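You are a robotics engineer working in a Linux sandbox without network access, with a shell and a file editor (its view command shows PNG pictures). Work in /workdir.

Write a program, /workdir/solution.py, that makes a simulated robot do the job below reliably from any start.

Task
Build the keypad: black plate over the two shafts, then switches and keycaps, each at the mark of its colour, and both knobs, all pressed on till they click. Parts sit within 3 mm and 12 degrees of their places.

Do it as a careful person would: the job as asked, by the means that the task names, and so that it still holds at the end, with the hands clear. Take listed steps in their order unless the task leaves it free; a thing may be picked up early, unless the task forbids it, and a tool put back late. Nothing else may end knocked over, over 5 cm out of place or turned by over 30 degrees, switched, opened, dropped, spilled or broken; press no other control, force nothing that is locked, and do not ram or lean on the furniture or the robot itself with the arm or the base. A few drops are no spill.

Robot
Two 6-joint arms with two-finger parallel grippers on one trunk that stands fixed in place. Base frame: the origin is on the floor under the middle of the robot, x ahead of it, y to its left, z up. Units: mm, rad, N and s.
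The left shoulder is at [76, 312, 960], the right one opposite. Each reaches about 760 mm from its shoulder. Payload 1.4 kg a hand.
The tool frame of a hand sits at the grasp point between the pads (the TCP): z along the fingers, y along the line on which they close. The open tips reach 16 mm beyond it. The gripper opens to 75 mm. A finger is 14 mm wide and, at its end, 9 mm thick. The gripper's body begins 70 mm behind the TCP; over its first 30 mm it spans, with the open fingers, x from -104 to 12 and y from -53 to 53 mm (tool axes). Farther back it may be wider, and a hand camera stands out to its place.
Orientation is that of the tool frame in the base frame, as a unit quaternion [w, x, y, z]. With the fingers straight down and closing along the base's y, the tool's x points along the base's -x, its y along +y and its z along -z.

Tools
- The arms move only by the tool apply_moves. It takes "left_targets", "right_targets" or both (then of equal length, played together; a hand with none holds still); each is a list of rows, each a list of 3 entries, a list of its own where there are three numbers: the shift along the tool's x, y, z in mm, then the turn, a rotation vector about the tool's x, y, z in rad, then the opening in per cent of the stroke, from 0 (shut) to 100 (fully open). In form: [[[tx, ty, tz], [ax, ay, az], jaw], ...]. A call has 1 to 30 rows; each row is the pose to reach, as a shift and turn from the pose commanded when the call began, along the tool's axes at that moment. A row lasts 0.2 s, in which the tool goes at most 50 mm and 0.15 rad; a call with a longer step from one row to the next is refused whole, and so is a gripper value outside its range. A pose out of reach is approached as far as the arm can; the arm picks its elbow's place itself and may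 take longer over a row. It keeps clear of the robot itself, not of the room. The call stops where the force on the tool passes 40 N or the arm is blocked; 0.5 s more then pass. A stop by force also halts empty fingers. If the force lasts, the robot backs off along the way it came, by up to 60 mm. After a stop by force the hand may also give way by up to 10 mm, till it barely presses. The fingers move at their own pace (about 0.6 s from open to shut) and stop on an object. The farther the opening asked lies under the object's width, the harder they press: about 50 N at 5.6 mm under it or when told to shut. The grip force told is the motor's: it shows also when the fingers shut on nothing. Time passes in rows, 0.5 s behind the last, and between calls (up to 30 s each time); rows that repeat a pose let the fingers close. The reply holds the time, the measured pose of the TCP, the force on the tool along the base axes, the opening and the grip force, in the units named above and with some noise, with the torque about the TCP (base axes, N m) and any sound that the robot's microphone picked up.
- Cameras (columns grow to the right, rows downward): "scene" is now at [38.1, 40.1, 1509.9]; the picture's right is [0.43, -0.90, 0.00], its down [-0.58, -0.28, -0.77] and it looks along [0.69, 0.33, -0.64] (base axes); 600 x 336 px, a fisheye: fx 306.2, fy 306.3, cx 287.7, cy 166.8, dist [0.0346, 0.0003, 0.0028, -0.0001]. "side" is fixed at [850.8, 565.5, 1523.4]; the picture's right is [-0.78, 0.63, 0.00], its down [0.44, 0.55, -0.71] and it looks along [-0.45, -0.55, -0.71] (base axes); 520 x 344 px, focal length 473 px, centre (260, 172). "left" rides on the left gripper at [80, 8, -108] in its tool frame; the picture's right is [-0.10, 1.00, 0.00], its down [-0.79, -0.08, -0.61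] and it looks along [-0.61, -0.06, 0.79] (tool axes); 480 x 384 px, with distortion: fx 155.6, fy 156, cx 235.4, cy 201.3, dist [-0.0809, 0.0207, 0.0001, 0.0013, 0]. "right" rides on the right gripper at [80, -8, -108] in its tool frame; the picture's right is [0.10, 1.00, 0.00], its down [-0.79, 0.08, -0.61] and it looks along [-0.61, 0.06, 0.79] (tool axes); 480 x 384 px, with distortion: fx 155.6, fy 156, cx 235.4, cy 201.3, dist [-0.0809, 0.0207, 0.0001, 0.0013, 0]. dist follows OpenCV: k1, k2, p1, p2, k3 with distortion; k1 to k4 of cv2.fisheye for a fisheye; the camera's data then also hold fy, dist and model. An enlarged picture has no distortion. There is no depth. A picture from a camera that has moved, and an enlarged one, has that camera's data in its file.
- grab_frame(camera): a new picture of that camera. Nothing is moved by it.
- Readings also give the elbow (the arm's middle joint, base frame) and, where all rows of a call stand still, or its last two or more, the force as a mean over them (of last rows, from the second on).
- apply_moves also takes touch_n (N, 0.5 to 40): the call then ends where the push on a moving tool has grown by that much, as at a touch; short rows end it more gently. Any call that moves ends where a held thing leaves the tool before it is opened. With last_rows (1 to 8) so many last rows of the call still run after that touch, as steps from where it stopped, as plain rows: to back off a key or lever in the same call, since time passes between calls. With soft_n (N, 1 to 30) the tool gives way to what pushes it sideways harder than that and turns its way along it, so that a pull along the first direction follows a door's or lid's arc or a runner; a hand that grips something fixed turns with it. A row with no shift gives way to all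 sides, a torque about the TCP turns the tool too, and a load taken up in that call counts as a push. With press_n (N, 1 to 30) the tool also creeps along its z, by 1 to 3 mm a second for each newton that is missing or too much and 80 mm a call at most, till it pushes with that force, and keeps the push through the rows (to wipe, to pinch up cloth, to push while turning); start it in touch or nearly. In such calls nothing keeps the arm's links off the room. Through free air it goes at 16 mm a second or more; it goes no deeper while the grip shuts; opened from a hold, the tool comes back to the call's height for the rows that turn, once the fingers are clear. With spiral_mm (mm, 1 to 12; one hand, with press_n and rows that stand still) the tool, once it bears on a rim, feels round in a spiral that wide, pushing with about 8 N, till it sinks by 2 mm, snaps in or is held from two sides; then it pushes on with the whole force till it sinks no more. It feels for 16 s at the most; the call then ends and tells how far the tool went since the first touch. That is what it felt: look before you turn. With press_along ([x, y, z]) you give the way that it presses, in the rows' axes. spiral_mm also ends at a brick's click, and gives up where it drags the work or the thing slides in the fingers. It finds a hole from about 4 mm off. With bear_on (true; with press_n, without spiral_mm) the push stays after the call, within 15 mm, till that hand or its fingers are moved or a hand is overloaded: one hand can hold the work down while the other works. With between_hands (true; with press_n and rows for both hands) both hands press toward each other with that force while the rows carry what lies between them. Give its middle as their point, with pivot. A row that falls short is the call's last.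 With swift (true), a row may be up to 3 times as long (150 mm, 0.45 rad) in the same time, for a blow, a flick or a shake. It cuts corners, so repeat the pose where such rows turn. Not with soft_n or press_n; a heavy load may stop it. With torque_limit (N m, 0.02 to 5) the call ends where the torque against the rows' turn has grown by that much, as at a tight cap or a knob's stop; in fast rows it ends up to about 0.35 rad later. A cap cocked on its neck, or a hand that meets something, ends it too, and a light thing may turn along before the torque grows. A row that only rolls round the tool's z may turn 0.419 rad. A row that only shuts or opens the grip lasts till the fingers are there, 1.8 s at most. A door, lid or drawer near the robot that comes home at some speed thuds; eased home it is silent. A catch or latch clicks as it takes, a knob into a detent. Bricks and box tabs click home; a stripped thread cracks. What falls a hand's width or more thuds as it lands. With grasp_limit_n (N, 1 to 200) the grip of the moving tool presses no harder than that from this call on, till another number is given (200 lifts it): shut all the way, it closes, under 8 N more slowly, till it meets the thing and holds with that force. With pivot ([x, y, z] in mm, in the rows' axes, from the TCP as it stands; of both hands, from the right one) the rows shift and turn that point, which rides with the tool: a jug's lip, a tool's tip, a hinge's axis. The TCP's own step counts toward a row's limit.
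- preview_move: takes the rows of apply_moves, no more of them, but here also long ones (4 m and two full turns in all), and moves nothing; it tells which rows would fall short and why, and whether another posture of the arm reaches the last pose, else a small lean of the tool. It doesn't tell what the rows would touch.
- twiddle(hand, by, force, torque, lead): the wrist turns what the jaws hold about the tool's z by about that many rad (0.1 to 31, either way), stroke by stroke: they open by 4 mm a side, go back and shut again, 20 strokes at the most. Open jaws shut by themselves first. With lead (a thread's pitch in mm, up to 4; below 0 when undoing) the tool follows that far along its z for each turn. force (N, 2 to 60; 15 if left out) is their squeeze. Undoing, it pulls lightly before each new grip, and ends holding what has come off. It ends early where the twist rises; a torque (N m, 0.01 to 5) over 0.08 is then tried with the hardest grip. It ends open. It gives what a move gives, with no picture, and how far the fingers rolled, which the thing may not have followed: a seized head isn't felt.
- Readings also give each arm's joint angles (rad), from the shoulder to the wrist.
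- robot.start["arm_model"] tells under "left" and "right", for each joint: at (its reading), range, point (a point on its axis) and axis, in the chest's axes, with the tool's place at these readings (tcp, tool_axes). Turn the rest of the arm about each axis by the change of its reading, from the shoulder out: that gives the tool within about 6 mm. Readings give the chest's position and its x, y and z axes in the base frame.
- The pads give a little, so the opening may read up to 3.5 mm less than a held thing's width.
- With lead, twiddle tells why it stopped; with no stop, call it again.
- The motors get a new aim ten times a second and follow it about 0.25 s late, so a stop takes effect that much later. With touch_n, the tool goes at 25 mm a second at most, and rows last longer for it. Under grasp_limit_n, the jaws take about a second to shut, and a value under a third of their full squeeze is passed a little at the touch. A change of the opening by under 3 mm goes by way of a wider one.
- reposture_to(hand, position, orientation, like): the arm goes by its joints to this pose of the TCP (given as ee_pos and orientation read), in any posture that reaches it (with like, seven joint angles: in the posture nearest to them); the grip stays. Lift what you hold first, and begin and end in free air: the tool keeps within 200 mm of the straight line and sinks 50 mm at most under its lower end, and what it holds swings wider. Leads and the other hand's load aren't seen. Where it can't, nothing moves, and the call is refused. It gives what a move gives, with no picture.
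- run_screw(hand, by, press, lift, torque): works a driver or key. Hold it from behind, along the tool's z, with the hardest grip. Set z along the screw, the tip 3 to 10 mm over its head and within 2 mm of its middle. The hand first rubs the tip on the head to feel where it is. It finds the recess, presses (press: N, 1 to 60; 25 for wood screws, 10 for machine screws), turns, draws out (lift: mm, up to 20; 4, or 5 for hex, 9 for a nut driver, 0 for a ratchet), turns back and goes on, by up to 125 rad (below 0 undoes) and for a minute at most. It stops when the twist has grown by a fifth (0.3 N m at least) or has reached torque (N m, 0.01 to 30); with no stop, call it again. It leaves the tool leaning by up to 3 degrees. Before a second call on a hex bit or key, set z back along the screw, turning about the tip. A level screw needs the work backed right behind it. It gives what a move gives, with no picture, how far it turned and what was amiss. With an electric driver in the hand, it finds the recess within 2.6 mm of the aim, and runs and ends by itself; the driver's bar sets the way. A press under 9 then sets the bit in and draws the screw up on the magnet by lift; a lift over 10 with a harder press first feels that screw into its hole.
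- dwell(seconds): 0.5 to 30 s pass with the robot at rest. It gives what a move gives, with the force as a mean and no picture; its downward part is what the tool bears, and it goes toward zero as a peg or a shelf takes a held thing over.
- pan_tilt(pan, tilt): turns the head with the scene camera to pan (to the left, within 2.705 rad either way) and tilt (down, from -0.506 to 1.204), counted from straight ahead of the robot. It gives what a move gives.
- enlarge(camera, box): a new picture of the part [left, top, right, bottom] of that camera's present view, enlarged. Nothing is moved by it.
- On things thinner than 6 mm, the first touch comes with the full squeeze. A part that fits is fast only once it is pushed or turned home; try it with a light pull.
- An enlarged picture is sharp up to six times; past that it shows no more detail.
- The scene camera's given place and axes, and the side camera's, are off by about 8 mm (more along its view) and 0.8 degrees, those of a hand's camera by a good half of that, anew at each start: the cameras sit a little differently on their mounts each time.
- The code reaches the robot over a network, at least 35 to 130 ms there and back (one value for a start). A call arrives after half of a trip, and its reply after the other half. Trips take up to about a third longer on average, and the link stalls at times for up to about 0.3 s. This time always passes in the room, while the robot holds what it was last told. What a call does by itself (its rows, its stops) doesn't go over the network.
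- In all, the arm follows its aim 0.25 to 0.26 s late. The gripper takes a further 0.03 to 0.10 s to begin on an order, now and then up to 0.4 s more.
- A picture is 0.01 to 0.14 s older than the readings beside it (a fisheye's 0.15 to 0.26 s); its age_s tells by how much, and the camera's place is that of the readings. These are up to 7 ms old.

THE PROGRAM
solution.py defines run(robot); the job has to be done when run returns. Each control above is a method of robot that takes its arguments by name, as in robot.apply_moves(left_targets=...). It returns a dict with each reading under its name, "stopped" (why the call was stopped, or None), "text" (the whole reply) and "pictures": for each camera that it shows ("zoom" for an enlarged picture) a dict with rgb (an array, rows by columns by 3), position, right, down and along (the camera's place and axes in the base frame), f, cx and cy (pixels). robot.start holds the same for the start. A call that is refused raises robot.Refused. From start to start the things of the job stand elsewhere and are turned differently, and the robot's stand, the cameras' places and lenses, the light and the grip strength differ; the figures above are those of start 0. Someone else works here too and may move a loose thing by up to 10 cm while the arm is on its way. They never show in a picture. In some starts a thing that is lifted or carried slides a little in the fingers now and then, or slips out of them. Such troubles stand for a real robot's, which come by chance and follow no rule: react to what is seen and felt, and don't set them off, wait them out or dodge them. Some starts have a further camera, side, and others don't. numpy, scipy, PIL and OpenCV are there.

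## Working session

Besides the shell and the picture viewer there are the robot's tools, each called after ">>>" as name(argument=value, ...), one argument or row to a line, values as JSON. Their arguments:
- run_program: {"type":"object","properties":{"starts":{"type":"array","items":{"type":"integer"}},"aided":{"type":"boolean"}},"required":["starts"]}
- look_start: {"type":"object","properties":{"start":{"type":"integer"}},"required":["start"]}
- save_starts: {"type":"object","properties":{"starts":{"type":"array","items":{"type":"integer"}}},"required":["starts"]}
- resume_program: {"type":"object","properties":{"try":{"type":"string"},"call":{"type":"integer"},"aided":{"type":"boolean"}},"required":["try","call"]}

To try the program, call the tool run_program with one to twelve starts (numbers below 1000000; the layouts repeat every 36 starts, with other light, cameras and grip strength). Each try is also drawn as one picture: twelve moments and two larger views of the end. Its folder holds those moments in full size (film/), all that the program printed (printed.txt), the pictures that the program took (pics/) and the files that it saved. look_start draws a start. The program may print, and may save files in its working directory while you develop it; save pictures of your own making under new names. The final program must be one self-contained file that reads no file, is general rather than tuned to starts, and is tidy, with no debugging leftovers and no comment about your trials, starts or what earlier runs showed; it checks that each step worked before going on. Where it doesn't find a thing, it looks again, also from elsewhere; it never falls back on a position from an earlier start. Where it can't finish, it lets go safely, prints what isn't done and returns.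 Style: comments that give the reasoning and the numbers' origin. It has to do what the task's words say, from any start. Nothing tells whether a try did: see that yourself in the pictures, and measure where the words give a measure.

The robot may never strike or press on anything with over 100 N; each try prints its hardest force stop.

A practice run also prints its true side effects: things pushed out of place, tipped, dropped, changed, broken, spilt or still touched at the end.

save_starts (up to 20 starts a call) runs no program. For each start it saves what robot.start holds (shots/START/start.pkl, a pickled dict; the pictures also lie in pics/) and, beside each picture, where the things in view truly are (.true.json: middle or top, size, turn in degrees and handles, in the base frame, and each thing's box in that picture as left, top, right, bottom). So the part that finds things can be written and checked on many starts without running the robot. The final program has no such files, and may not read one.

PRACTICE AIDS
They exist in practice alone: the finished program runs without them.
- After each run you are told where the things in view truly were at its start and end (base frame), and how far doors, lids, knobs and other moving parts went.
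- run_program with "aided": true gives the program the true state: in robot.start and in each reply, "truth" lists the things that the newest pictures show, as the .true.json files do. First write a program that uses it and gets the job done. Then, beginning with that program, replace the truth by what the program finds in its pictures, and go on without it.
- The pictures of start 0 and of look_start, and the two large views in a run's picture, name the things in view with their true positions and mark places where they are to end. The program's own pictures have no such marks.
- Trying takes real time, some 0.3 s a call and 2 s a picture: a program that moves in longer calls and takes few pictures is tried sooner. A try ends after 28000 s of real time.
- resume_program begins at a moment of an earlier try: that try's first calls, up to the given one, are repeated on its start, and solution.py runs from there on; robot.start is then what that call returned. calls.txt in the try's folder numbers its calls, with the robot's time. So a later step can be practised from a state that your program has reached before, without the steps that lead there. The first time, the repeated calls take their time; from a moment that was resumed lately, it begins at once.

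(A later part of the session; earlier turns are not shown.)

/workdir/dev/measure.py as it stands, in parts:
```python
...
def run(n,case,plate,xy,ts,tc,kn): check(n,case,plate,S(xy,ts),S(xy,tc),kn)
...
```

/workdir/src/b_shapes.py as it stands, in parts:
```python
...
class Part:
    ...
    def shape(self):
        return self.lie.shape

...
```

View /tmp/m760.png

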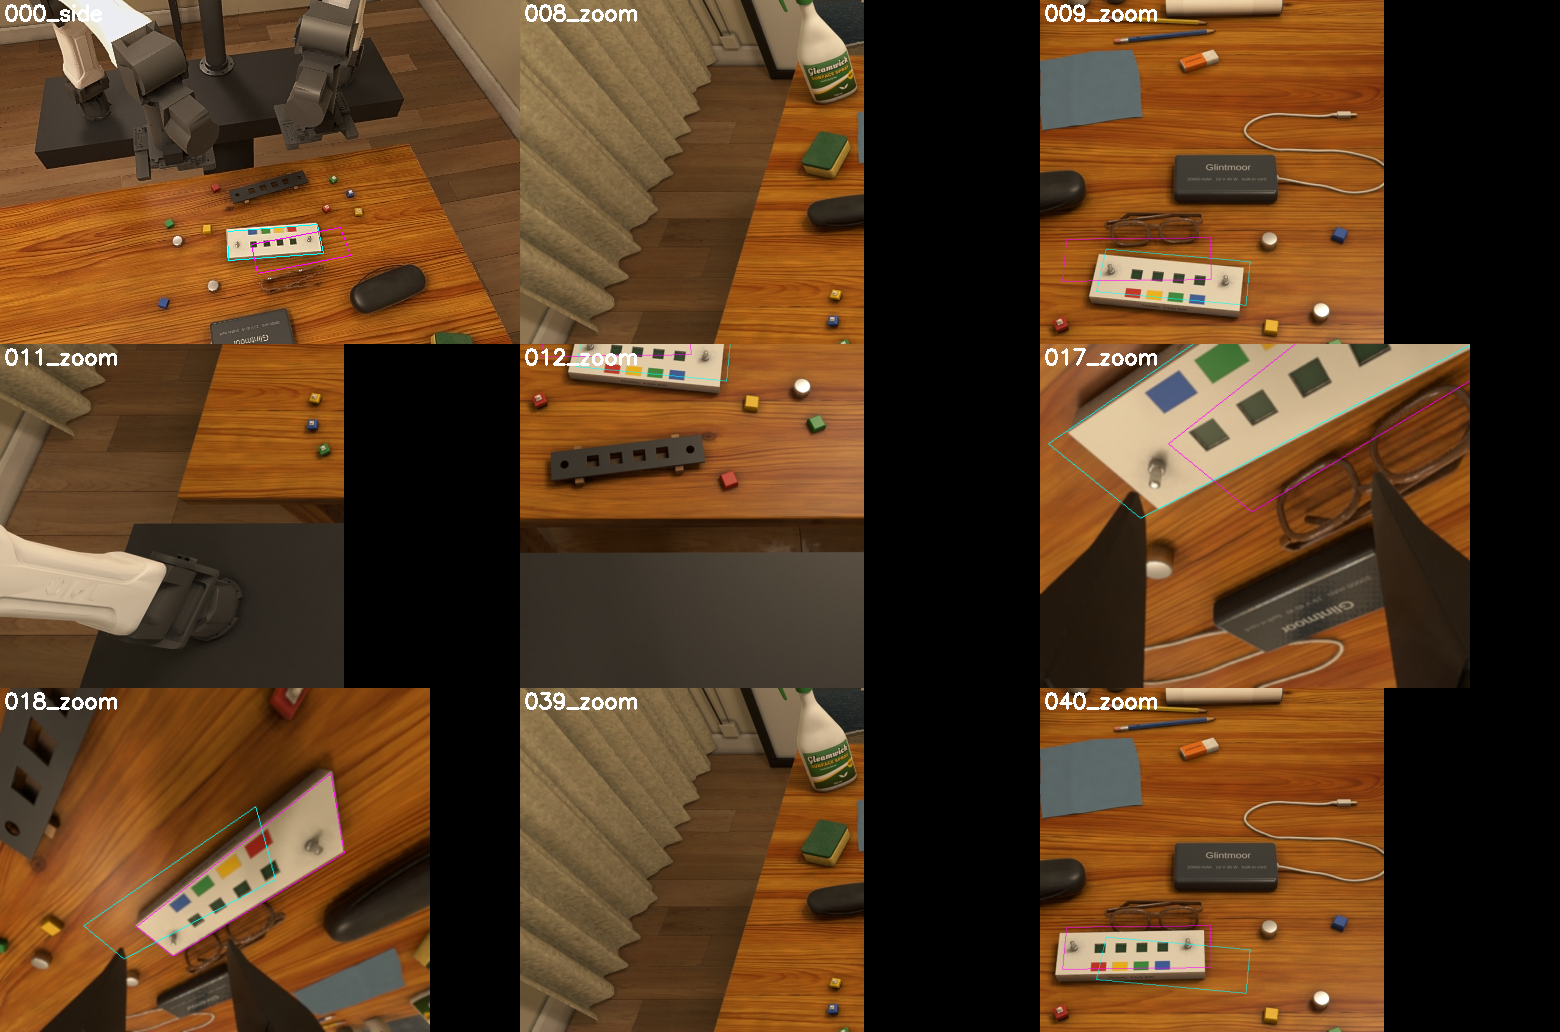

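>>> run_program(
  starts=[773,774,776,778,779,781,783,784,787,788,790,791],
  aided=false,
)

```text
start 773: the program ran to its end; ended at 630 s after 441 calls; force stops 0; side effects: none; picture: runs/038_start773/film.png
truly, at the start (base frame, mm): keypad case middle [473.0, 0.0, 778.0], turned -90.0 degrees; black switch plate middle [336.0, -26.0, 774.0], turned -83.0 degrees; red key switch middle [390.0, 77.0, 771.0], turned 11.0 degrees; yellow key switch middle [540.0, 163.0, 771.0], turned 158.0 degrees; green key switch middle [505.0, 169.0, 771.0], turned -154.0 degrees; blue key switch middle [334.0, 109.0, 771.0], turned -74.0 degrees; red keycap middle [374.0, -153.0, 765.0], turned 179.0 degrees; yellow keycap middle [404.0, -105.0, 765.0], turned -12.0 degrees; green keycap middle [455.0, -196.0, 765.0], turned 22.0 degrees; blue keycap middle [465.0, -151.0, 765.0], turned 107.0 degrees; silver knob middle [515.0, -210.0, 768.0], turned -23.0 degrees; silver knob middle [536.0, -161.0, 768.0], turned -148.0 degrees; plate rest middle [336.0, -26.0, 766.0], turned -83.0 degrees; folded glasses middle [578.0, 20.0, 781.0], turned -86.0 degrees; glasses case middle [630.0, 200.0, 780.0], turned -80.0 degrees
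truly, at the end (base frame, mm): keypad case middle [473.0, 0.0, 778.0], turned -90.0 degrees; black switch plate middle [480.0, 0.0, 782.0], turned -90.0 degrees; red key switch middle [480.0, 42.0, 788.0], turned 0.0 degrees; yellow key switch middle [480.0, 14.0, 788.0], turned 90.0 degrees; green key switch middle [480.0, -14.0, 788.0], turned 90.0 degrees; blue key switch middle [480.0, -42.0, 788.0], turned 180.0 degrees; red keycap middle [480.0, 42.0, 800.0], turned -90.0 degrees; yellow keycap middle [480.0, 14.0, 800.0], turned 90.0 degrees; green keycap middle [480.0, -14.0, 800.0], turned 90.0 degrees; blue keycap middle [480.0, -42.0, 800.0], turned 180.0 degrees; silver knob middle [480.0, 76.0, 793.0], turned 111.0 degrees; silver knob middle [480.0, -76.0, 793.0], turned 89.0 degrees
The keypad is built.

start 774: the program ran to its end; ended at 788 s after 532 calls; force stops 0; side effects: none; picture: runs/038_start774/film.png
truly, at the start (base frame, mm): keypad case middle [491.0, -125.0, 778.0], turned -135.0 degrees; black switch plate middle [421.0, -91.0, 774.0], turned -136.0 degrees; red key switch middle [639.0, -37.0, 771.0], turned 53.0 degrees; yellow key switch middle [496.0, 47.0, 771.0], turned 69.0 degrees; green key switch middle [451.0, 17.0, 771.0], turned -68.0 degrees; blue key switch middle [545.0, 65.0, 771.0], turned -28.0 degrees; red keycap middle [356.0, -269.0, 765.0], turned -173.0 degrees; yellow keycap middle [399.0, -302.0, 765.0], turned -164.0 degrees; green keycap middle [303.0, -317.0, 765.0], turned 35.0 degrees; blue keycap middle [302.0, -150.0, 765.0], turned 180.0 degrees; silver knob middle [478.0, -315.0, 768.0], turned 27.0 degrees; silver knob middle [337.0, -439.0, 768.0], turned 129.0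 degrees; plate rest middle [421.0, -91.0, 766.0], turned -136.0 degrees; folded glasses middle [600.0, -218.0, 781.0], turned -131.0 degrees; power bank middle [590.0, -350.0, 772.0], turned -135.0 degrees; charging cord middle [535.0, -487.0, 762.0]
truly, at the end (base frame, mm): keypad case middle [491.0, -125.0, 778.0], turned -135.0 degrees; black switch plate middle [496.0, -130.0, 782.0], turned -135.0 degrees; red key switch middle [526.0, -100.0, 788.0], turned 45.0 degrees; yellow key switch middle [506.0, -120.0, 788.0], turned 45.0 degrees; green key switch middle [487.0, -140.0, 788.0], turned -45.0 degrees; blue key switch middle [467.0, -160.0, 788.0], turned -46.0 degrees; red keycap middle [526.0, -100.0, 800.0], turned -136.0 degrees; yellow keycap middle [506.0, -120.0, 800.0], turned -136.0 degrees; green keycap middle [487.0, -140.0, 800.0], turned 135.0 degrees; blue keycap middle [467.0, -160.0, 800.0], turned -135.0 degrees; silver knob middle [443.0, -184.0, 793.0], turned 32.0 degrees; silver knob middle [550.0, -76.0, 793.0], turned -80.0 degrees; green stylus middle [60.0, -696.0, 830.0], turned -135.0 degrees; round holder middle [60.0, -697.0, 780.0], turned -135.0 degrees
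Setback: the blue switch was lost from sight.
The keypad is built.

start 776: the program ran to its end; ended at 768 s after 494 calls; force stops 0; side effects: none; picture: runs/038_start776/film.png
truly, at the start (base frame, mm): keypad case middle [523.0, 50.0, 778.0], turned -90.0 degrees; black switch plate middle [373.0, 53.0, 774.0], turned -95.0 degrees; red key switch middle [597.0, 187.0, 771.0], turned -82.0 degrees; yellow key switch middle [452.0, 256.0, 771.0], turned 24.0 degrees; green key switch middle [411.0, 205.0, 771.0], turned -27.0 degrees; blue key switch middle [499.0, 216.0, 771.0], turned 8.0 degrees; red keycap middle [453.0, 53.0, 765.0], turned -29.0 degrees; yellow keycap middle [447.0, -48.0, 765.0], turned 135.0 degrees; green keycap middle [372.0, -119.0, 765.0], turned -91.0 degrees; blue keycap middle [402.0, -167.0, 765.0], turned 51.0 degrees; silver knob middle [530.0, -88.0, 768.0], turned 72.0 degrees; silver knob middle [585.0, -169.0, 768.0], turned -158.0 degrees; plate rest middle [373.0, 53.0, 766.0], turned -95.0 degrees; folded glasses middle [628.0, 70.0, 781.0], turned -86.0 degrees; glasses case middle [680.0, 250.0, 780.0], turned -80.0 degrees; green stylus middle [585.0, -650.0, 830.0], turned -90.0 degrees
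truly, at the end (base frame, mm): keypad case middle [523.0, 51.0, 778.0], turned -90.0 degrees; black switch plate middle [530.0, 51.0, 782.0], turned -90.0 degrees; red key switch middle [530.0, 93.0, 788.0], turned -89.0 degrees; yellow key switch middle [530.0, 65.0, 788.0], turned -89.0 degrees; green key switch middle [530.0, 37.0, 788.0], turned -179.0 degrees; blue key switch middle [531.0, 9.0, 788.0], turned 0.0 degrees; red keycap middle [530.0, 93.0, 800.0], turned 179.0 degrees; yellow keycap middle [530.0, 65.0, 800.0], turned 90.0 degrees; green keycap middle [530.0, 37.0, 800.0], turned 179.0 degrees; blue keycap middle [531.0, 9.0, 800.0], turned -1.0 degrees; silver knob middle [530.0, 127.0, 793.0], turned 17.0 degrees; silver knob middle [531.0, -25.0, 793.0], turned -93.0 degrees
The keypad is built.

start 778: the program ran to its end; ended at 929 s after 563 calls; force stops 0; side effects: none; picture: runs/038_start778/film.png
truly, at the start (base frame, mm): keypad case middle [519.0, 65.0, 778.0], turned -99.0 degrees; black switch plate middle [398.0, 64.0, 774.0], turned -113.0 degrees; red key switch middle [479.0, 222.0, 771.0], turned -135.0 degrees; yellow key switch middle [562.0, 192.0, 771.0], turned 75.0 degrees; green key switch middle [420.0, 196.0, 771.0], turned -96.0 degrees; blue key switch middle [520.0, 245.0, 771.0], turned -73.0 degrees; red keycap middle [370.0, -135.0, 765.0], turned 128.0 degrees; yellow keycap middle [386.0, -56.0, 765.0], turned -61.0 degrees; green keycap middle [483.0, -148.0, 765.0], turned -101.0 degrees; blue keycap middle [442.0, -202.0, 765.0], turned -128.0 degrees; silver knob middle [593.0, -89.0, 768.0], turned 128.0 degrees; silver knob middle [530.0, -200.0, 768.0], turned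 155.0 degrees; plate rest middle [398.0, 64.0, 766.0], turned -113.0 degrees; folded glasses middle [628.0, 70.0, 781.0], turned -86.0 degrees; green stylus middle [585.0, -650.0, 830.0], turned -90.0 degrees; round holder middle [585.0, -650.0, 780.0], turned -90.0 degrees
truly, at the end (base frame, mm): keypad case middle [519.0, 65.0, 778.0], turned -99.0 degrees; black switch plate middle [526.0, 64.0, 782.0], turned -99.0 degrees; red key switch middle [533.0, 106.0, 788.0], turned 171.0 degrees; yellow key switch middle [528.0, 78.0, 788.0], turned -99.0 degrees; green key switch middle [524.0, 50.0, 788.0], turned -99.0 degrees; blue key switch middle [519.0, 23.0, 788.0], turned 171.0 degrees; red keycap middle [533.0, 106.0, 800.0], turned 81.0 degrees; yellow keycap middle [528.0, 78.0, 800.0], turned -10.0 degrees; green keycap middle [524.0, 50.0, 800.0], turned 171.0 degrees; blue keycap middle [519.0, 23.0, 800.0], turned 170.0 degrees; silver knob middle [514.0, -11.0, 793.0], turned 155.0 degrees; silver knob middle [538.0, 139.0, 793.0], turned 83.0 degrees
Setback: the yellow switch was lost from sight.
The keypad is built.

start 779: the program ran to its end; ended at 767 s after 530 calls; force stops 0; side effects: none; picture: runs/038_start779/film.png
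truly, at the start (base frame, mm): keypad case middle [485.0, -11.0, 778.0], turned 44.0 degrees; black switch plate middle [431.0, 65.0, 774.0], turned -137.0 degrees; red key switch middle [554.0, -36.0, 771.0], turned -153.0 degrees; yellow key switch middle [707.0, 74.0, 771.0], turned 139.0 degrees; green key switch middle [447.0, 153.0, 771.0], turned 142.0 degrees; blue key switch middle [545.0, 105.0, 771.0], turned 72.0 degrees; red keycap middle [282.0, -26.0, 765.0], turned -118.0 degrees; yellow keycap middle [397.0, -113.0, 765.0], turned -156.0 degrees; green keycap middle [255.0, -84.0, 765.0], turned -92.0 degrees; blue keycap middle [300.0, -129.0, 765.0], turned -169.0 degrees; silver knob middle [481.0, -120.0, 768.0], turned -67.0 degrees; silver knob middle [378.0, -202.0, 768.0], turned 29.0 degrees; plate rest middle [431.0, 65.0, 766.0], turned -137.0 degrees; folded glasses middle [600.0, -76.0, 781.0], turned -131.0 degrees; power bank middle [590.0, -208.0, 772.0], turned -135.0 degrees; charging cord middle [535.0, -345.0, 762.0]
truly, at the end (base frame, mm): keypad case middle [485.0, -11.0, 778.0], turned 44.0 degrees; black switch plate middle [480.0, -6.0, 782.0], turned -136.0 degrees; red key switch middle [450.0, -35.0, 788.0], turned -47.0 degrees; yellow key switch middle [470.0, -16.0, 788.0], turned 134.0 degrees; green key switch middle [490.0, 4.0, 788.0], turned 43.0 degrees; blue key switch middle [511.0, 23.0, 788.0], turned 44.0 degrees; red keycap middle [450.0, -35.0, 800.0], turned 134.0 degrees; yellow keycap middle [470.0, -16.0, 800.0], turned -136.0 degrees; green keycap middle [490.0, 4.0, 800.0], turned -136.0 degrees; blue keycap middle [511.0, 23.0, 800.0], turned 133.0 degrees; silver knob middle [535.0, 46.0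, 793.0], turned -131.0 degrees; silver knob middle [425.0, -58.0, 793.0], turned 11.0 degrees; green stylus middle [60.0, -555.0, 830.0], turned -135.0 degrees; round holder middle [60.0, -555.0, 780.0], turned -135.0 degrees; trackpad middle [268.0, -771.0, 768.0], slid to -0.0 (shut 0.0, open 1.0); space bar middle [331.0, -793.0, 771.0], slid to -0.0 (shut 0.0, open 1.0)
truly, parts that move: trackpad slides from 0 (shut) to 1 (open) mm: -0 at the start, -0 to -0 on the way, -0 at the end; space bar slides from 0 (shut) to 1 (open) mm: -0 at the start, -0 to -0 on the way, -0 at the end; left shift key slides from 0 (shut) to 1 (open) mm: -0 at the start, -0 to -0 on the way, -0 at the end
The keypad is built.

start 781: the program ran to its end; ended at 854 s after 522 calls; force stops 0; side effects: none; picture: runs/038_start781/film.png
truly, at the start (base frame, mm): keypad case middle [527.0, 52.0, 778.0], turned -79.0 degrees; black switch plate middle [407.0, 93.0, 774.0], turned -93.0 degrees; red key switch middle [565.0, 256.0, 771.0], turned -106.0 degrees; yellow key switch middle [475.0, 193.0, 771.0], turned 69.0 degrees; green key switch middle [351.0, 86.0, 771.0], turned 52.0 degrees; blue key switch middle [468.0, 243.0, 771.0], turned -121.0 degrees; red keycap middle [375.0, -101.0, 765.0], turned -111.0 degrees; yellow keycap middle [416.0, -38.0, 765.0], turned -63.0 degrees; green keycap middle [442.0, -160.0, 765.0], turned -76.0 degrees; blue keycap middle [601.0, -184.0, 765.0], turned -167.0 degrees; silver knob middle [645.0, -40.0, 768.0], turned -150.0 degrees; silver knob middle [593.0, -104.0, 768.0], turned 69.0 degrees; plate rest middle [407.0, 93.0, 766.0], turned -93.0 degrees; folded glasses middle [628.0, 70.0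, 781.0], turned -86.0 degrees
truly, at the end (base frame, mm): keypad case middle [527.0, 51.0, 778.0], turned -79.0 degrees; black switch plate middle [534.0, 52.0, 782.0], turned -79.0 degrees; red key switch middle [526.0, 94.0, 788.0], turned -79.0 degrees; yellow key switch middle [531.0, 66.0, 788.0], turned -79.0 degrees; green key switch middle [536.0, 39.0, 788.0], turned -79.0 degrees; blue key switch middle [542.0, 11.0, 788.0], turned -169.0 degrees; red keycap middle [526.0, 94.0, 800.0], turned -79.0 degrees; yellow keycap middle [531.0, 66.0, 800.0], turned -170.0 degrees; green keycap middle [536.0, 39.0, 800.0], turned -170.0 degrees; blue keycap middle [542.0, 11.0, 800.0], turned -170.0 degrees; silver knob middle [548.0, -22.0, 793.0], turned -100.0 degrees; silver knob middle [520.0, 127.0, 793.0], turned 19.0 degrees
The keypad is built.

start 783: the program ran to its end; ended at 774 s after 516 calls; force stops 0; side effects: none; picture: runs/038_start783/film.png
truly, at the start (base frame, mm): keypad case middle [541.0, 63.0, 778.0], turned -86.0 degrees; black switch plate middle [387.0, 119.0, 774.0], turned -79.0 degrees; red key switch middle [577.0, 215.0, 771.0], turned -10.0 degrees; yellow key switch middle [497.0, 256.0, 771.0], turned 60.0 degrees; green key switch middle [468.0, 175.0, 771.0], turned -146.0 degrees; blue key switch middle [448.0, 242.0, 771.0], turned -13.0 degrees; red keycap middle [370.0, -17.0, 765.0], turned 73.0 degrees; yellow keycap middle [458.0, -27.0, 765.0], turned 178.0 degrees; green keycap middle [440.0, -98.0, 765.0], turned -154.0 degrees; blue keycap middle [417.0, -162.0, 765.0], turned -170.0 degrees; silver knob middle [573.0, -89.0, 768.0], turned -84.0 degrees; silver knob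 middle [562.0, -146.0, 768.0], turned -76.0 degrees; plate rest middle [387.0, 119.0, 766.0], turned -79.0 degrees; folded glasses middle [628.0, 70.0, 781.0], turned -86.0 degrees; glasses case middle [680.0, 250.0, 780.0], turned -80.0 degrees
truly, at the end (base frame, mm): keypad case middle [542.0, 63.0, 778.0], turned -85.0 degrees; black switch plate middle [549.0, 64.0, 782.0], turned -85.0 degrees; red key switch middle [545.0, 106.0, 788.0], turned 5.0 degrees; yellow key switch middle [548.0, 78.0, 788.0], turned 5.0 degrees; green key switch middle [550.0, 50.0, 788.0], turned -175.0 degrees; blue key switch middle [552.0, 22.0, 788.0], turned -86.0 degrees; red keycap middle [545.0, 106.0, 800.0], turned 95.0 degrees; yellow keycap middle [548.0, 78.0, 800.0], turned 94.0 degrees; green keycap middle [550.0, 50.0, 800.0], turned -176.0 degrees; blue keycap middle [552.0, 22.0, 800.0], turned -176.0 degrees; silver knob middle [555.0, -12.0, 793.0], turned -91.0 degrees; silver knob middle [543.0, 140.0, 793.0], turned -177.0 degrees
The keypad is built.

start 784: the program ran to its end; ended at 859 s after 552 calls; force stops 0; side effects: none; picture: runs/038_start784/film.png
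truly, at the start (base frame, mm): keypad case middle [505.0, -97.0, 778.0], turned -120.0 degrees; black switch plate middle [339.0, -101.0, 774.0], turned -144.0 degrees; red key switch middle [500.0, 60.0, 771.0], turned -74.0 degrees; yellow key switch middle [644.0, 19.0, 771.0], turned -166.0 degrees; green key switch middle [416.0, 27.0, 771.0], turned 67.0 degrees; blue key switch middle [540.0, 107.0, 771.0], turned -33.0 degrees; red keycap middle [277.0, -57.0, 765.0], turned -76.0 degrees; yellow keycap middle [374.0, -275.0, 765.0], turned -19.0 degrees; green keycap middle [264.0, -312.0, 765.0], turned -118.0 degrees; blue keycap middle [422.0, -255.0, 765.0], turned -57.0 degrees; silver knob middle [383.0, -164.0, 768.0], turned -71.0 degrees; silver knob middle [332.0, -323.0, 768.0], turned 167.0 degrees; plate rest middle [339.0, -101.0, 766.0], turned -144.0 degrees; folded glasses middle [564.0, -182.0, 781.0], turned -131.0 degrees; power bank middle [555.0, -315.0, 772.0], turned -135.0 degrees; charging cord middle [500.0, -451.0, 762.0]
truly, at the end (base frame, mm): keypad case middle [505.0, -97.0, 778.0], turned -120.0 degrees; black switch plate middle [511.0, -101.0, 782.0], turned -120.0 degrees; red key switch middle [532.0, -64.0, 788.0], turned -120.0 degrees; yellow key switch middle [518.0, -88.0, 788.0], turned -120.0 degrees; green key switch middle [504.0, -113.0, 788.0], turned 150.0 degrees; blue key switch middle [490.0, -137.0, 788.0], turned -30.0 degrees; red keycap middle [532.0, -64.0, 800.0], turned -119.0 degrees; yellow keycap middle [518.0, -88.0, 800.0], turned 60.0 degrees; green keycap middle [504.0, -113.0, 800.0], turned -30.0 degrees; blue keycap middle [490.0, -137.0, 800.0], turned 60.0 degrees; silver knob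 middle [473.0, -166.0, 793.0], turned 35.0 degrees; silver knob middle [549.0, -35.0, 793.0], turned -64.0 degrees; green stylus middle [25.0, -661.0, 830.0], turned -135.0 degrees; round holder middle [25.0, -661.0, 780.0], turned -135.0 degrees; trackpad middle [233.0, -877.0, 768.0], slid to -0.0 (shut 0.0, open 1.0); left ctrl key middle [360.0, -822.0, 771.0], slid to -0.0 (shut 0.0, open 1.0)
truly, parts that move: trackpad slides from 0 (shut) to 1 (open) mm: -0 at the start, -0 to -0 on the way, -0 at the end; left ctrl key slides from 0 (shut) to 1 (open) mm: -0 at the start, -0 to -0 on the way, -0 at the end
Setback: the green keycap was lost from sight.
The keypad is built.

start 787: the program ran to its end; ended at 888 s after 560 calls; force stops 0; side effects: none; picture: runs/038_start787/film.png
truly, at the start (base frame, mm): keypad case middle [508.0, -118.0, 778.0], turned -137.0 degrees; black switch plate middle [427.0, -46.0, 774.0], turned -138.0 degrees; red key switch middle [628.0, 5.0, 771.0], turned -144.0 degrees; yellow key switch middle [641.0, 74.0, 771.0], turned -55.0 degrees; green key switch middle [604.0, 58.0, 771.0], turned 40.0 degrees; blue key switch middle [489.0, 85.0, 771.0], turned 113.0 degrees; red keycap middle [392.0, 8.0, 765.0], turned 85.0 degrees; yellow keycap middle [377.0, -209.0, 765.0], turned 77.0 degrees; green keycap middle [296.0, -143.0, 765.0], turned -11.0 degrees; blue keycap middle [316.0, -328.0, 765.0], turned 162.0 degrees; silver knob middle [500.0, -260.0, 768.0], turned 60.0 degrees; silver knob middle [335.0, -266.0, 768.0], turned 47.0 degrees; plate rest middle [427.0, -46.0, 766.0], turned -138.0 degrees; power bank middle [590.0, -279.0, 772.0], turned -135.0 degrees; charging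 cord middle [535.0, -416.0, 762.0]; folded glasses middle [600.0, -147.0, 781.0], turned -131.0 degrees
truly, at the end (base frame, mm): keypad case middle [508.0, -119.0, 778.0], turned -137.0 degrees; black switch plate middle [513.0, -124.0, 782.0], turned -137.0 degrees; red key switch middle [543.0, -95.0, 788.0], turned -137.0 degrees; yellow key switch middle [523.0, -114.0, 788.0], turned -47.0 degrees; green key switch middle [503.0, -133.0, 788.0], turned 43.0 degrees; blue key switch middle [482.0, -152.0, 788.0], turned 133.0 degrees; red keycap middle [543.0, -95.0, 800.0], turned 134.0 degrees; yellow keycap middle [523.0, -114.0, 800.0], turned 133.0 degrees; green keycap middle [503.0, -133.0, 800.0], turned 43.0 degrees; blue keycap middle [482.0, -152.0, 800.0], turned -46.0 degrees; silver knob middle [457.0, -176.0, 793.0], turned 70.0 degrees; silver knob middle [568.0, -72.0, 793.0], turned 72.0 degrees; green stylus middle [60.0, -626.0, 830.0], turned -135.0 degrees; round holder middle [60.0, -626.0, 780.0], turned -135.0 degrees; trackpad middle [268.0, -842.0, 768.0], slid to -0.0 (shut 0.0, open 1.0); left ctrl key middle [395.0, -787.0, 771.0], slid to -0.0 (shut 0.0, open 1.0)
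truly, parts that move: left ctrl key slides from 0 (shut) to 1 (open) mm: -0 at the start, -0 to -0 on the way, -0 at the end; left shift key slides from 0 (shut) to 1 (open) mm: -0 at the start, -0 to -0 on the way, -0 at the end; trackpad slides from 0 (shut) to 1 (open) mm: -0 at the start, -0 to -0 on the way, -0 at the end; fn key slides from 0 (shut) to 1 (open) mm: -0 at the start, -0 to -0 on the way, -0 at the end
Setback: the fingers do not get round the red switch.
The keypad is built.

start 788: the program ran to its end; ended at 833 s after 558 calls; force stops 0; side effects: none; picture: runs/038_start788/film.png
truly, at the start (base frame, mm): keypad case middle [515.0, -63.0, 778.0], turned 36.0 degrees; black switch plate middle [400.0, 15.0, 774.0], turned -136.0 degrees; red key switch middle [594.0, 96.0, 771.0], turned 163.0 degrees; yellow key switch middle [533.0, 59.0, 771.0], turned 25.0 degrees; green key switch middle [626.0, 49.0, 771.0], turned -17.0 degrees; blue key switch middle [605.0, 140.0, 771.0], turned 114.0 degrees; red keycap middle [302.0, -137.0, 765.0], turned 103.0 degrees; yellow keycap middle [357.0, -103.0, 765.0], turned -97.0 degrees; green keycap middle [408.0, -175.0, 765.0], turned -138.0 degrees; blue keycap middle [343.0, -315.0, 765.0], turned -126.0 degrees; silver knob middle [346.0, -191.0, 768.0], turned 153.0 degrees; silver knob middle [326.0, -252.0, 768.0], turned -163.0 degrees; power bank middle [590.0, -279.0, 772.0], turned -135.0 degrees; plate rest middle [400.0, 15.0, 766.0], turned -136.0 degrees; charging cord middle [535.0, -416.0, 762.0]; folded glasses middle [600.0, -147.0, 781.0], turned -131.0 degrees
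truly, at the end (base frame, mm): keypad case middle [515.0, -63.0, 778.0], turned 36.0 degrees; black switch plate middle [511.0, -58.0, 782.0], turned -144.0 degrees; red key switch middle [477.0, -82.0, 788.0], turned 126.0 degrees; yellow key switch middle [500.0, -66.0, 788.0], turned 35.0 degrees; green key switch middle [522.0, -50.0, 788.0], turned -54.0 degrees; blue key switch middle [545.0, -33.0, 788.0], turned 36.0 degrees; red keycap middle [477.0, -82.0, 800.0], turned 126.0 degrees; yellow keycap middle [500.0, -66.0, 800.0], turned -55.0 degrees; green keycap middle [522.0, -50.0, 800.0], turned -55.0 degrees; blue keycap middle [545.0, -33.0, 800.0], turned -54.0 degrees; silver knob middle [573.0, -13.0, 793.0], turned 113.0 degrees; silver knob middle [449.0, -102.0, 793.0], turned 167.0 degrees; green stylus middle [60.0, -626.0, 830.0], turned -135.0 degrees; round holder middle [60.0, -626.0, 780.0], turned -135.0 degrees; trackpad middle [268.0, -842.0, 768.0], slid to -0.0 (shut 0.0, open 1.0); left ctrl key middle [395.0, -787.0, 771.0], slid to -0.0 (shut 0.0, open 1.0)
truly, parts that move: left ctrl key slides from 0 (shut) to 1 (open) mm: -0 at the start, -0 to -0 on the way, -0 at the end; fn key slides from 0 (shut) to 1 (open) mm: -0 at the start, -0 to -0 on the way, -0 at the end; trackpad slides from 0 (shut) to 1 (open) mm: -0 at the start, -0 to -0 on the way, -0 at the end
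The keypad is built.

start 790: the program ran to its end; ended at 564 s after 463 calls; force stops 0; side effects: none; picture: runs/038_start790/film.png
truly, at the start (base frame, mm): keypad case middle [382.0, 433.0, 778.0], turned -82.0 degrees; black switch plate middle [221.0, 381.0, 774.0], turned -89.0 degrees; red key switch middle [378.0, 597.0, 771.0], turned -66.0 degrees; yellow key switch middle [289.0, 495.0, 771.0], turned 98.0 degrees; green key switch middle [306.0, 592.0, 771.0], turned -100.0 degrees; blue key switch middle [213.0, 574.0, 771.0], turned -95.0 degrees; red keycap middle [293.0, 245.0, 765.0], turned -121.0 degrees; yellow keycap middle [418.0, 241.0, 765.0], turned -129.0 degrees; green keycap middle [341.0, 221.0, 765.0], turned -58.0 degrees; blue keycap middle [226.0, 125.0, 765.0], turned -71.0 degrees; silver knob middle [372.0, 267.0, 768.0], turned -137.0 degrees; silver knob middle [458.0, 131.0, 768.0], turned -115.0 degrees; plate rest middle [221.0, 381.0, 766.0], turned -89.0 degrees; folded glasses middle [478.0, 420.0, 781.0], turned -86.0 degrees; power bank middle [565.0, 320.0, 772.0], turned -90.0 degrees; glasses case middle [530.0, 600.0, 780.0], turned -80.0 degrees
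truly, at the end (base frame, mm): keypad case middle [382.0, 433.0, 778.0], turned -82.0 degrees; black switch plate middle [389.0, 434.0, 782.0], turned 98.0 degrees; red key switch middle [383.0, 476.0, 788.0], turned -172.0 degrees; yellow key switch middle [387.0, 448.0, 788.0], turned 99.0 degrees; green key switch middle [391.0, 420.0, 788.0], turned -82.0 degrees; blue key switch middle [395.0, 392.0, 788.0], turned 99.0 degrees; red keycap middle [383.0, 476.0, 800.0], turned -83.0 degrees; yellow keycap middle [387.0, 448.0, 800.0], turned -83.0 degrees; green keycap middle [391.0, 420.0, 800.0], turned 6.0 degrees; blue keycap middle [395.0, 392.0, 800.0], turned -81.0 degrees; silver knob middle [379.0, 509.0, 793.0], turned -32.0 degrees; silver knob middle [400.0, 359.0, 793.0], turned -154.0 degrees; plate rest middle [221.0, 381.0, 766.0], turned -89.0 degrees
The keypad is built.

start 791: the program ran to its end; ended at 653 s after 470 calls; force stops 0; side effects: none; picture: runs/038_start791/film.png
truly, at the start (base frame, mm): keypad case middle [374.0, 209.0, 778.0], turned -86.0 degrees; black switch plate middle [249.0, 192.0, 774.0], turned -89.0 degrees; red key switch middle [385.0, 367.0, 771.0], turned -11.0 degrees; yellow key switch middle [316.0, 374.0, 771.0], turned -87.0 degrees; green key switch middle [324.0, 340.0, 771.0], turned 22.0 degrees; blue key switch middle [213.0, 364.0, 771.0], turned -47.0 degrees; red keycap middle [211.0, 0.0, 765.0], turned -102.0 degrees; yellow keycap middle [438.0, 33.0, 765.0], turned -86.0 degrees; green keycap middle [304.0, 36.0, 765.0], turned -109.0 degrees; blue keycap middle [416.0, -30.0, 765.0], turned -112.0 degrees; silver knob middle [467.0, 105.0, 768.0], turned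 -105.0 degrees; silver knob middle [495.0, 0.0, 768.0], turned -148.0 degrees; plate rest middle [249.0, 192.0, 766.0], turned -89.0 degrees; folded glasses middle [478.0, 220.0, 781.0], turned -86.0 degrees; glasses case middle [530.0, 400.0, 780.0], turned -80.0 degrees; power bank middle [565.0, 120.0, 772.0], turned -90.0 degrees
truly, at the end (base frame, mm): keypad case middle [375.0, 209.0, 778.0], turned -86.0 degrees; black switch plate middle [382.0, 209.0, 782.0], turned 94.0 degrees; red key switch middle [380.0, 251.0, 788.0], turned -177.0 degrees; yellow key switch middle [381.0, 223.0, 788.0], turned -176.0 degrees; green key switch middle [383.0, 195.0, 788.0], turned -85.0 degrees; blue key switch middle [385.0, 167.0, 788.0], turned -86.0 degrees; red keycap middle [380.0, 251.0, 800.0], turned 3.0 degrees; yellow keycap middle [381.0, 223.0, 800.0], turned 3.0 degrees; green keycap middle [383.0, 195.0, 800.0], turned -86.0 degrees; blue keycap middle [385.0, 167.0, 800.0], turned -86.0 degrees; silver knob middle [377.0, 285.0, 793.0], turned 110.0 degrees; silver knob middle [387.0, 133.0, 793.0], turned -133.0 degrees; green stylus middle [435.0, -500.0, 830.0], turned -90.0 degrees; round holder middle [435.0, -500.0, 780.0], turned -90.0 degrees
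Setback: the red switch was lost from sight.
The keypad is built.
```

```bash
cd /workdir; sed -i '/^run(/d' dev/measure.py; cat >> dev/measure.py <<'E'
run(756,(586,129,-88),(593,129,-88),[(592,171),(592,143),(593,115),(594,87)],[92,-178,-88,92],[-179,-179,0,-90],[(595,53),(590,205)])
run(757,(470,-64,-131),(475,-69,-131),[(502,-37),(484,-58),(466,-79),(447,-100)],[139,-129,-131,-131],[-40,50,49,-41],[(425,-126),(525,-11)])
run(760,(461,99,-89),(468,99,-88),[(467,141),(468,113),(469,85),(469,57)],[91,-179,-178,-89],[91,-88,-179,91],[(466,175),(470,23)])
run(761,(496,-26,-134),(501,-30,-134),[(530,0),(511,-20),(492,-41),(472,-61)],[46,46,-134,136],[-134,136,-133,-134],[(554,25),(449,-85)])
run(764,(453,-76,-137),(458,-81,-137),[(488,-52),(468,-71),(448,-91),(427,-110)],[43,132,134,43],[-48,-137,-47,-137],[(402,-133),(513,-29)])
run(765,(394,-66,-141),(399,-72,-141),[(431,-45),(409,-63),(388,-81),(366,-98)],[-140,39,130,-51],[-140,39,-141,-51],[(340,-120),(457,-23)])
run(766,(502,-76,42),(497,-71,-137),[(466,-99),(487,-80),(507,-61),(528,-42)],[43,-137,43,133],[-138,43,-48,132],[(441,-122),(553,-19)])
run(767,(503,-99,-141),(508,-105,-141),[(540,-78),(518,-96),(497,-113),(475,-131)],[129,128,-52,-141],[-51,39,-52,128],[(567,-57),(448,-152)])
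run(768,(482,-53,-143),(486,-58,-143),[(520,-33),(497,-50),(475,-67),(453,-83)],[36,127,37,36],[-145,37,127,-53],[(425,-104),(547,-13)])
run(770,(542,-72,-134),(547,-77,-134),[(576,-46),(557,-67),(537,-87),(518,-107)],[-134,46,136,136],[138,136,-45,136],[(494,-131),(600,-22)])
run(771,(429,-181,-137),(434,-187,-137),[(465,-158),(444,-177),(423,-196),(403,-215)],[-137,133,-137,-48],[133,-138,134,-137],[(489,-135),(378,-238)])
run(772,(496,-114,-134),(501,-118,-134),[(530,-88),(511,-108),(491,-129),(472,-149)],[-43,45,-133,46],[-133,47,136,-44],[(449,-174),(553,-63)])
run(773,(473,0,-90),(480,0,-90),[(480,42),(480,14),(480,-14),(480,-42)],[0,90,90,180],[-90,90,90,180],[(480,76),(480,-76)])
run(774,(491,-125,-135),(496,-130,-135),[(526,-100),(506,-120),(487,-140),(467,-160)],[45,45,-45,-46],[-136,-136,135,-135],[(443,-184),(550,-76)])
run(776,(523,51,-90),(530,51,-90),[(530,93),(530,65),(530,37),(531,9)],[-89,-89,-179,0],[179,90,179,-1],[(530,127),(531,-25)])
run(778,(519,65,-99),(526,64,-99),[(533,106),(528,78),(524,50),(519,23)],[171,-99,-99,171],[81,-10,171,170],[(514,-11),(538,139)])
run(779,(485,-11,44),(480,-6,-136),[(450,-35),(470,-16),(490,4),(511,23)],[-47,134,43,44],[134,-136,-136,133],[(535,46),(425,-58)])
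run(781,(527,51,-79),(534,52,-79),[(526,94),(531,66),(536,39),(542,11)],[-79,-79,-79,-169],[-79,-170,-170,-170],[(548,-22),(520,127)])
run(783,(542,63,-85),(549,64,-85),[(545,106),(548,78),(550,50),(552,22)],[5,5,-175,-86],[95,94,-176,-176],[(555,-12),(543,140)])
run(784,(505,-97,-120),(511,-101,-120),[(532,-64),(518,-88),(504,-113),(490,-137)],[-120,-120,150,-30],[-119,60,-30,60],[(473,-166),(549,-35)])
run(787,(508,-119,-137),(513,-124,-137),[(543,-95),(523,-114),(503,-133),(482,-152)],[-137,-47,43,133],[134,133,43,-46],[(457,-176),(568,-72)])
run(788,(515,-63,36),(511,-58,-144),[(477,-82),(500,-66),(522,-50),(545,-33)],[126,35,-54,36],[126,-55,-55,-54],[(573,-13),(449,-102)])
run(790,(382,433,-82),(389,434,98),[(383,476),(387,448),(391,420),(395,392)],[-172,99,-82,99],[-83,-83,6,-81],[(379,509),(400,359)])
run(791,(375,209,-86),(382,209,94),[(380,251),(381,223),(383,195),(385,167)],[-177,-176,-85,-86],[3,3,-86,-86],[(377,285),(387,133)])
E
python3 dev/measure.py | tr '\n' ';'; echo; cmp solution.py /tmp/solution_036.py && cmp solution.py runs/038_start791/solution.py && echo same; grep -n -B22 -A6 "do not get round" solution.py; ls runs/038_start787/pics | grep png | sed -n 45,90p | tr '\n' ' '; grep -n -v -E "apply_moves$|enlarge$" runs/036_start741/calls.txt | head -20; grep -n -v -E "apply_moves$|enlarge$" runs/038_start787/calls.txt | head
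```

```text
756 worst 0.7 mm, 2 deg;757 worst 0.8 mm, 2 deg;760 worst 0.8 mm, 1 deg;761 worst 1.2 mm, 1 deg;764 worst 0.7 mm, 1 deg;765 worst 1.0 mm, 1 deg;766 worst 1.2 mm, 1 deg;767 worst 0.8 mm, 1 deg;768 worst 0.9 mm, 2 deg;770 worst 0.7 mm, 2 deg;771 worst 0.9 mm, 1 deg;772 worst 1.5 mm, 1 deg;773 worst 0.0 mm, 0 deg;774 worst 1.0 mm, 1 deg;776 worst 1.0 mm, 1 deg;778 worst 0.8 mm, 1 deg;779 worst 0.9 mm, 1 deg;781 worst 0.7 mm, 1 deg;783 worst 0.9 mm, 1 deg;784 worst 0.5 mm, 1 deg;787 worst 0.8 mm, 1 deg;788 worst 0.9 mm, 1 deg;790 worst 0.7 mm, 2 deg;791 worst 1.0 mm, 1 deg;
same
1643-        if spotted[2, 3] < self.bench.level + (10 if by_touch else -8):
1644-            part.pose = guess = standing_on(self.bench.level)
1645-            spread = (3, 3, 1)
1646-        for height in (22, 15, 15):
1647-            arm.line(arm.over(part.pose @ grip, height), 10)
1648-            if abs(error(guess, spread)[1]) < 2.5:
1649-                break
1650-        if by_touch:
1651-            arm.line(arm.over(part.pose @ grip, 4 - low), 5)
1652-            touch = arm.feel(shift(z=-low) @ part.pose @ grip)
1653-            level = carry(touch, [(PAD_HALF, 0, PAD_END), (-PAD_HALF, 0, PAD_END)])[:, 2].min()
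1654-            part.pose = guess = standing_on(level)
1655-            spread = (1.5, 1.5, 0.2)
1656-        # A switch must be held clear of the plate that it sinks into; a knob is high enough for more.
1657-        bounds = np.array([1.8, 2.0, 2.5 if part.lie.angle else {"keycap": 1.5, "knob": 2.5}.get(part.kind, 1.0)])
1658-        for attempt in range(7):
1659-            if attempt:
1660-                arm.hop(arm.over(part.pose @ grip, 0))
1661-            elif not by_touch or low > 2:
1662-                arm.line(arm.over(part.pose @ grip, 0), 5)
1663-            if (abs(error(guess, spread)) < bounds * min(1 + 0.25 * attempt, 2)).all():
1664-                return
1665:        raise Setback(f"the fingers do not get round the {part.name}")
1666-
1667-    def see_load(self):
1668-        """Measures the part in the fingers. Its distance is known best from how it was gripped,
1669-        unless it has slid."""
1670-        load = self.load
1671-        arm, part = load.arm, load.part
118_zoom.png 121_zoom.png 123_zoom.png 125_zoom.png 127_zoom.png 130_zoom.png 132_zoom.png 137_zoom.png 138_zoom.png 139_zoom.png 140_zoom.png 141_zoom.png 142_zoom.png 146_zoom.png 148_zoom.png 150_zoom.png 152_zoom.png 155_zoom.png 157_zoom.png 176_zoom.png 178_zoom.png 180_zoom.png 186_zoom.png 188_zoom.png 189_zoom.png 191_zoom.png 193_zoom.png 195_zoom.png 197_zoom.png 199_zoom.png 202_zoom.png 206_zoom.png 207_zoom.png 213_zoom.png 215_zoom.png 217_zoom.png 219_zoom.png 238_zoom.png 240_zoom.png 242_zoom.png 244_zoom.png 249_zoom.png 252_zoom.png 253_zoom.png 255_zoom.png 257_zoom.png 5:5 14.4 s pan_tilt
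50:50 102.7 s pan_tilt
283:283 477.0 s preview_move
291:291 506.5 s preview_move
405:405 643.1 s preview_move
410:410 649.0 s preview_move
416:416 664.5 s pan_tilt
423:423 671.4 s preview_move
428:428 684.4 s preview_move
5:5 13.2 s pan_tilt
112:112 200.1 s pan_tilt
```

```bash
cd /workdir; python3 - <<'E'
import glob,cv2,numpy as np
def sheet(d,lo,hi,out,cols=6):
    fs=sorted(glob.glob(d+'/pics/*_zoom.png'),key=lambda p:int(p.split('/')[-1].split('_')[0]))
    fs=fs[lo:hi]; ims=[]
    for f in fs:
        im=cv2.imread(f);h,w=im.shape[:2];k=min(260/w,220/h);im=cv2.resize(im,None,fx=k,fy=k,interpolation=cv2.INTER_AREA)
        b=np.zeros((220,260,3),np.uint8);b[:im.shape[0],:im.shape[1]]=im;cv2.putText(b,f.split('/')[-1][:3],(4,18),0,0.6,(255,255,255),2);ims.append(b)
    while len(ims)%cols: ims.append(np.zeros_like(ims[0]))
    cv2.imwrite(out,np.vstack([np.hstack(ims[i:i+cols]) for i in range(0,len(ims),cols)]))
def idx(d,call): return sum(1 for l in open(d+'/calls.txt') if int(l.split()[0])<=call and l.split()[-1]=='enlarge')
d='runs/038_start787';i=idx(d,112);sheet(d,i-18,i,'/tmp/a.png')
d='runs/036_start741';i=idx(d,416);sheet(d,i-24,i,'/tmp/b.png')
E
```

```text
(no output)
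```

View /tmp/a.png

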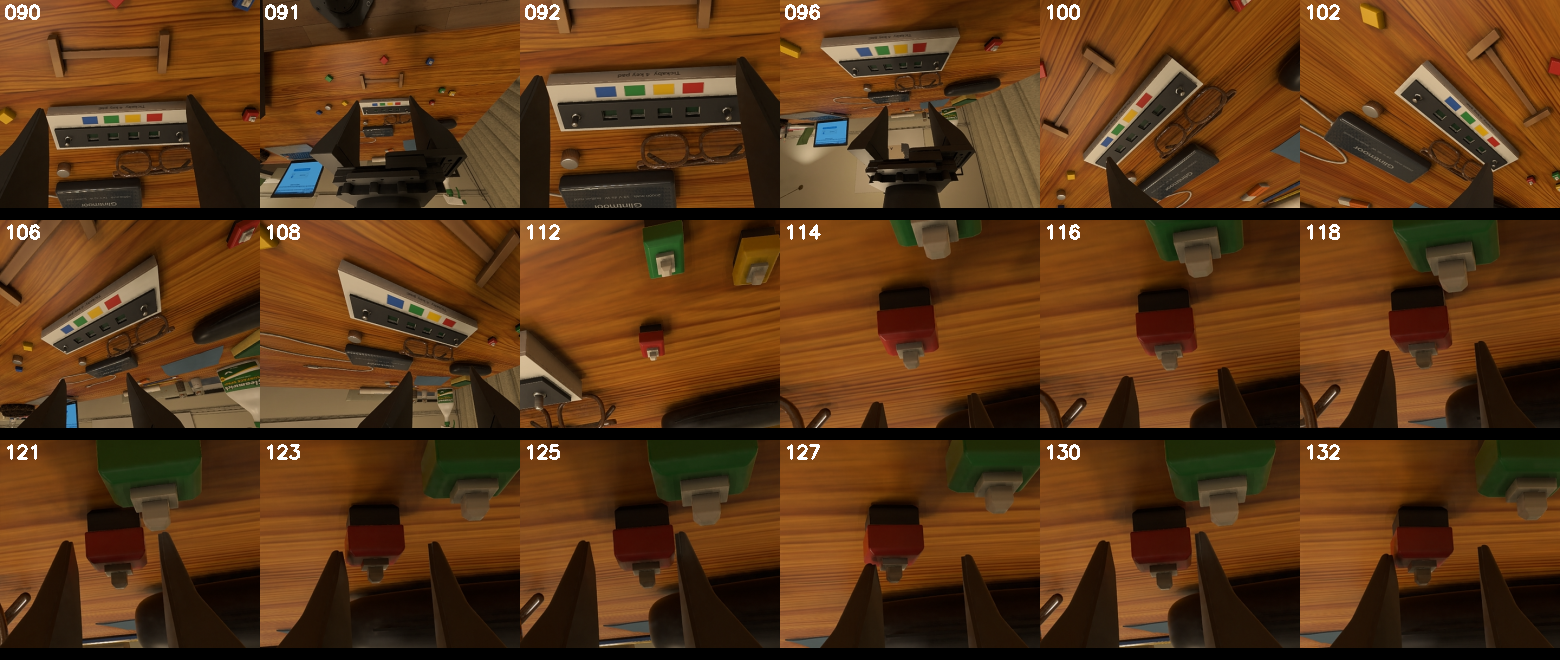

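View /tmp/b.png

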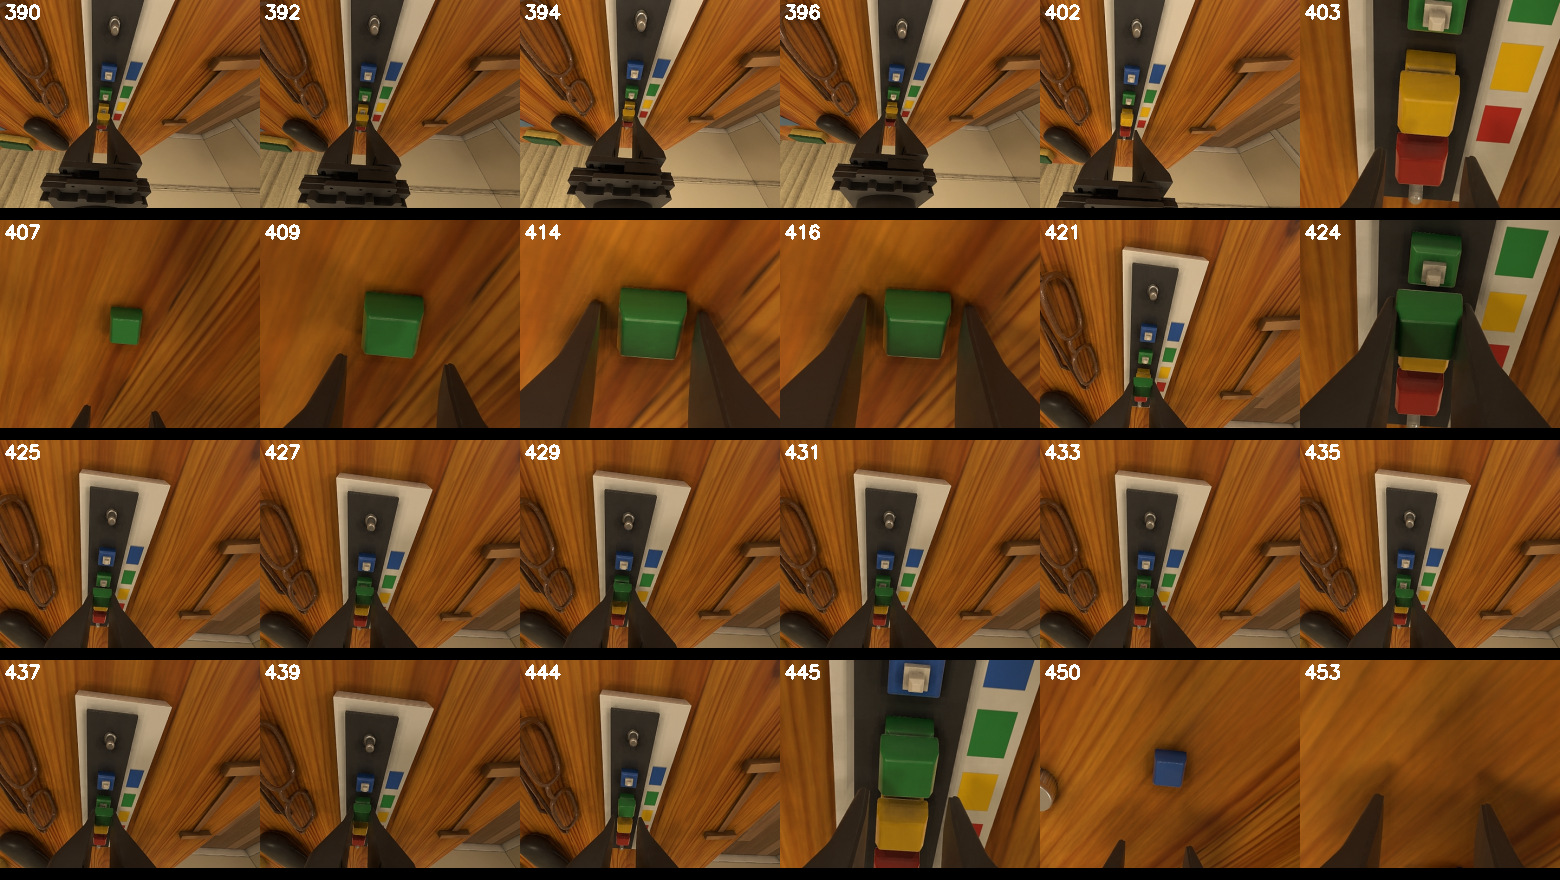

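```bash
cd /workdir; python3 - <<'E'
import glob,cv2,numpy as np
d='runs/036_start741'
fs=sorted(glob.glob(d+'/pics/*_zoom.png'),key=lambda p:int(p.split('/')[-1].split('_')[0]))
i=sum(1 for l in open(d+'/calls.txt') if int(l.split()[0])<=50 and l.split()[-1]=='enlarge')
ims=[]
for f in fs[i-6:i+6]:
    im=cv2.imread(f);h,w=im.shape[:2];k=min(390/w,320/h);im=cv2.resize(im,None,fx=k,fy=k,interpolation=cv2.INTER_AREA)
    b=np.zeros((320,390,3),np.uint8);b[:im.shape[0],:im.shape[1]]=im;cv2.putText(b,f.split('/')[-1][:3],(4,18),0,0.6,(255,255,255),2);ims.append(b)
cv2.imwrite('/tmp/a.png',np.vstack([np.hstack(ims[i:i+4]) for i in (0,4,8)]))
E
sed -n 36,51p runs/036_start741/calls.txt | tr '\n' ';'; grep -n "#" solution.py | grep -i -E "trial|\bstart [0-9]|\bruns?\b|earlier|debug"
```

```text
36 79.4 s apply_moves;37 79.5 s enlarge;38 80.8 s apply_moves;39 81.0 s enlarge;40 82.6 s apply_moves;41 82.7 s enlarge;42 85.0 s apply_moves;43 85.1 s enlarge;44 86.9 s apply_moves;45 88.6 s apply_moves;46 89.5 s apply_moves;47 93.2 s apply_moves;48 100.5 s apply_moves;49 101.6 s apply_moves;50 102.7 s pan_tilt;51 102.8 s enlarge;1579:                # Its patch may run into a finger's, so it is also sought by its edges alone.
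```

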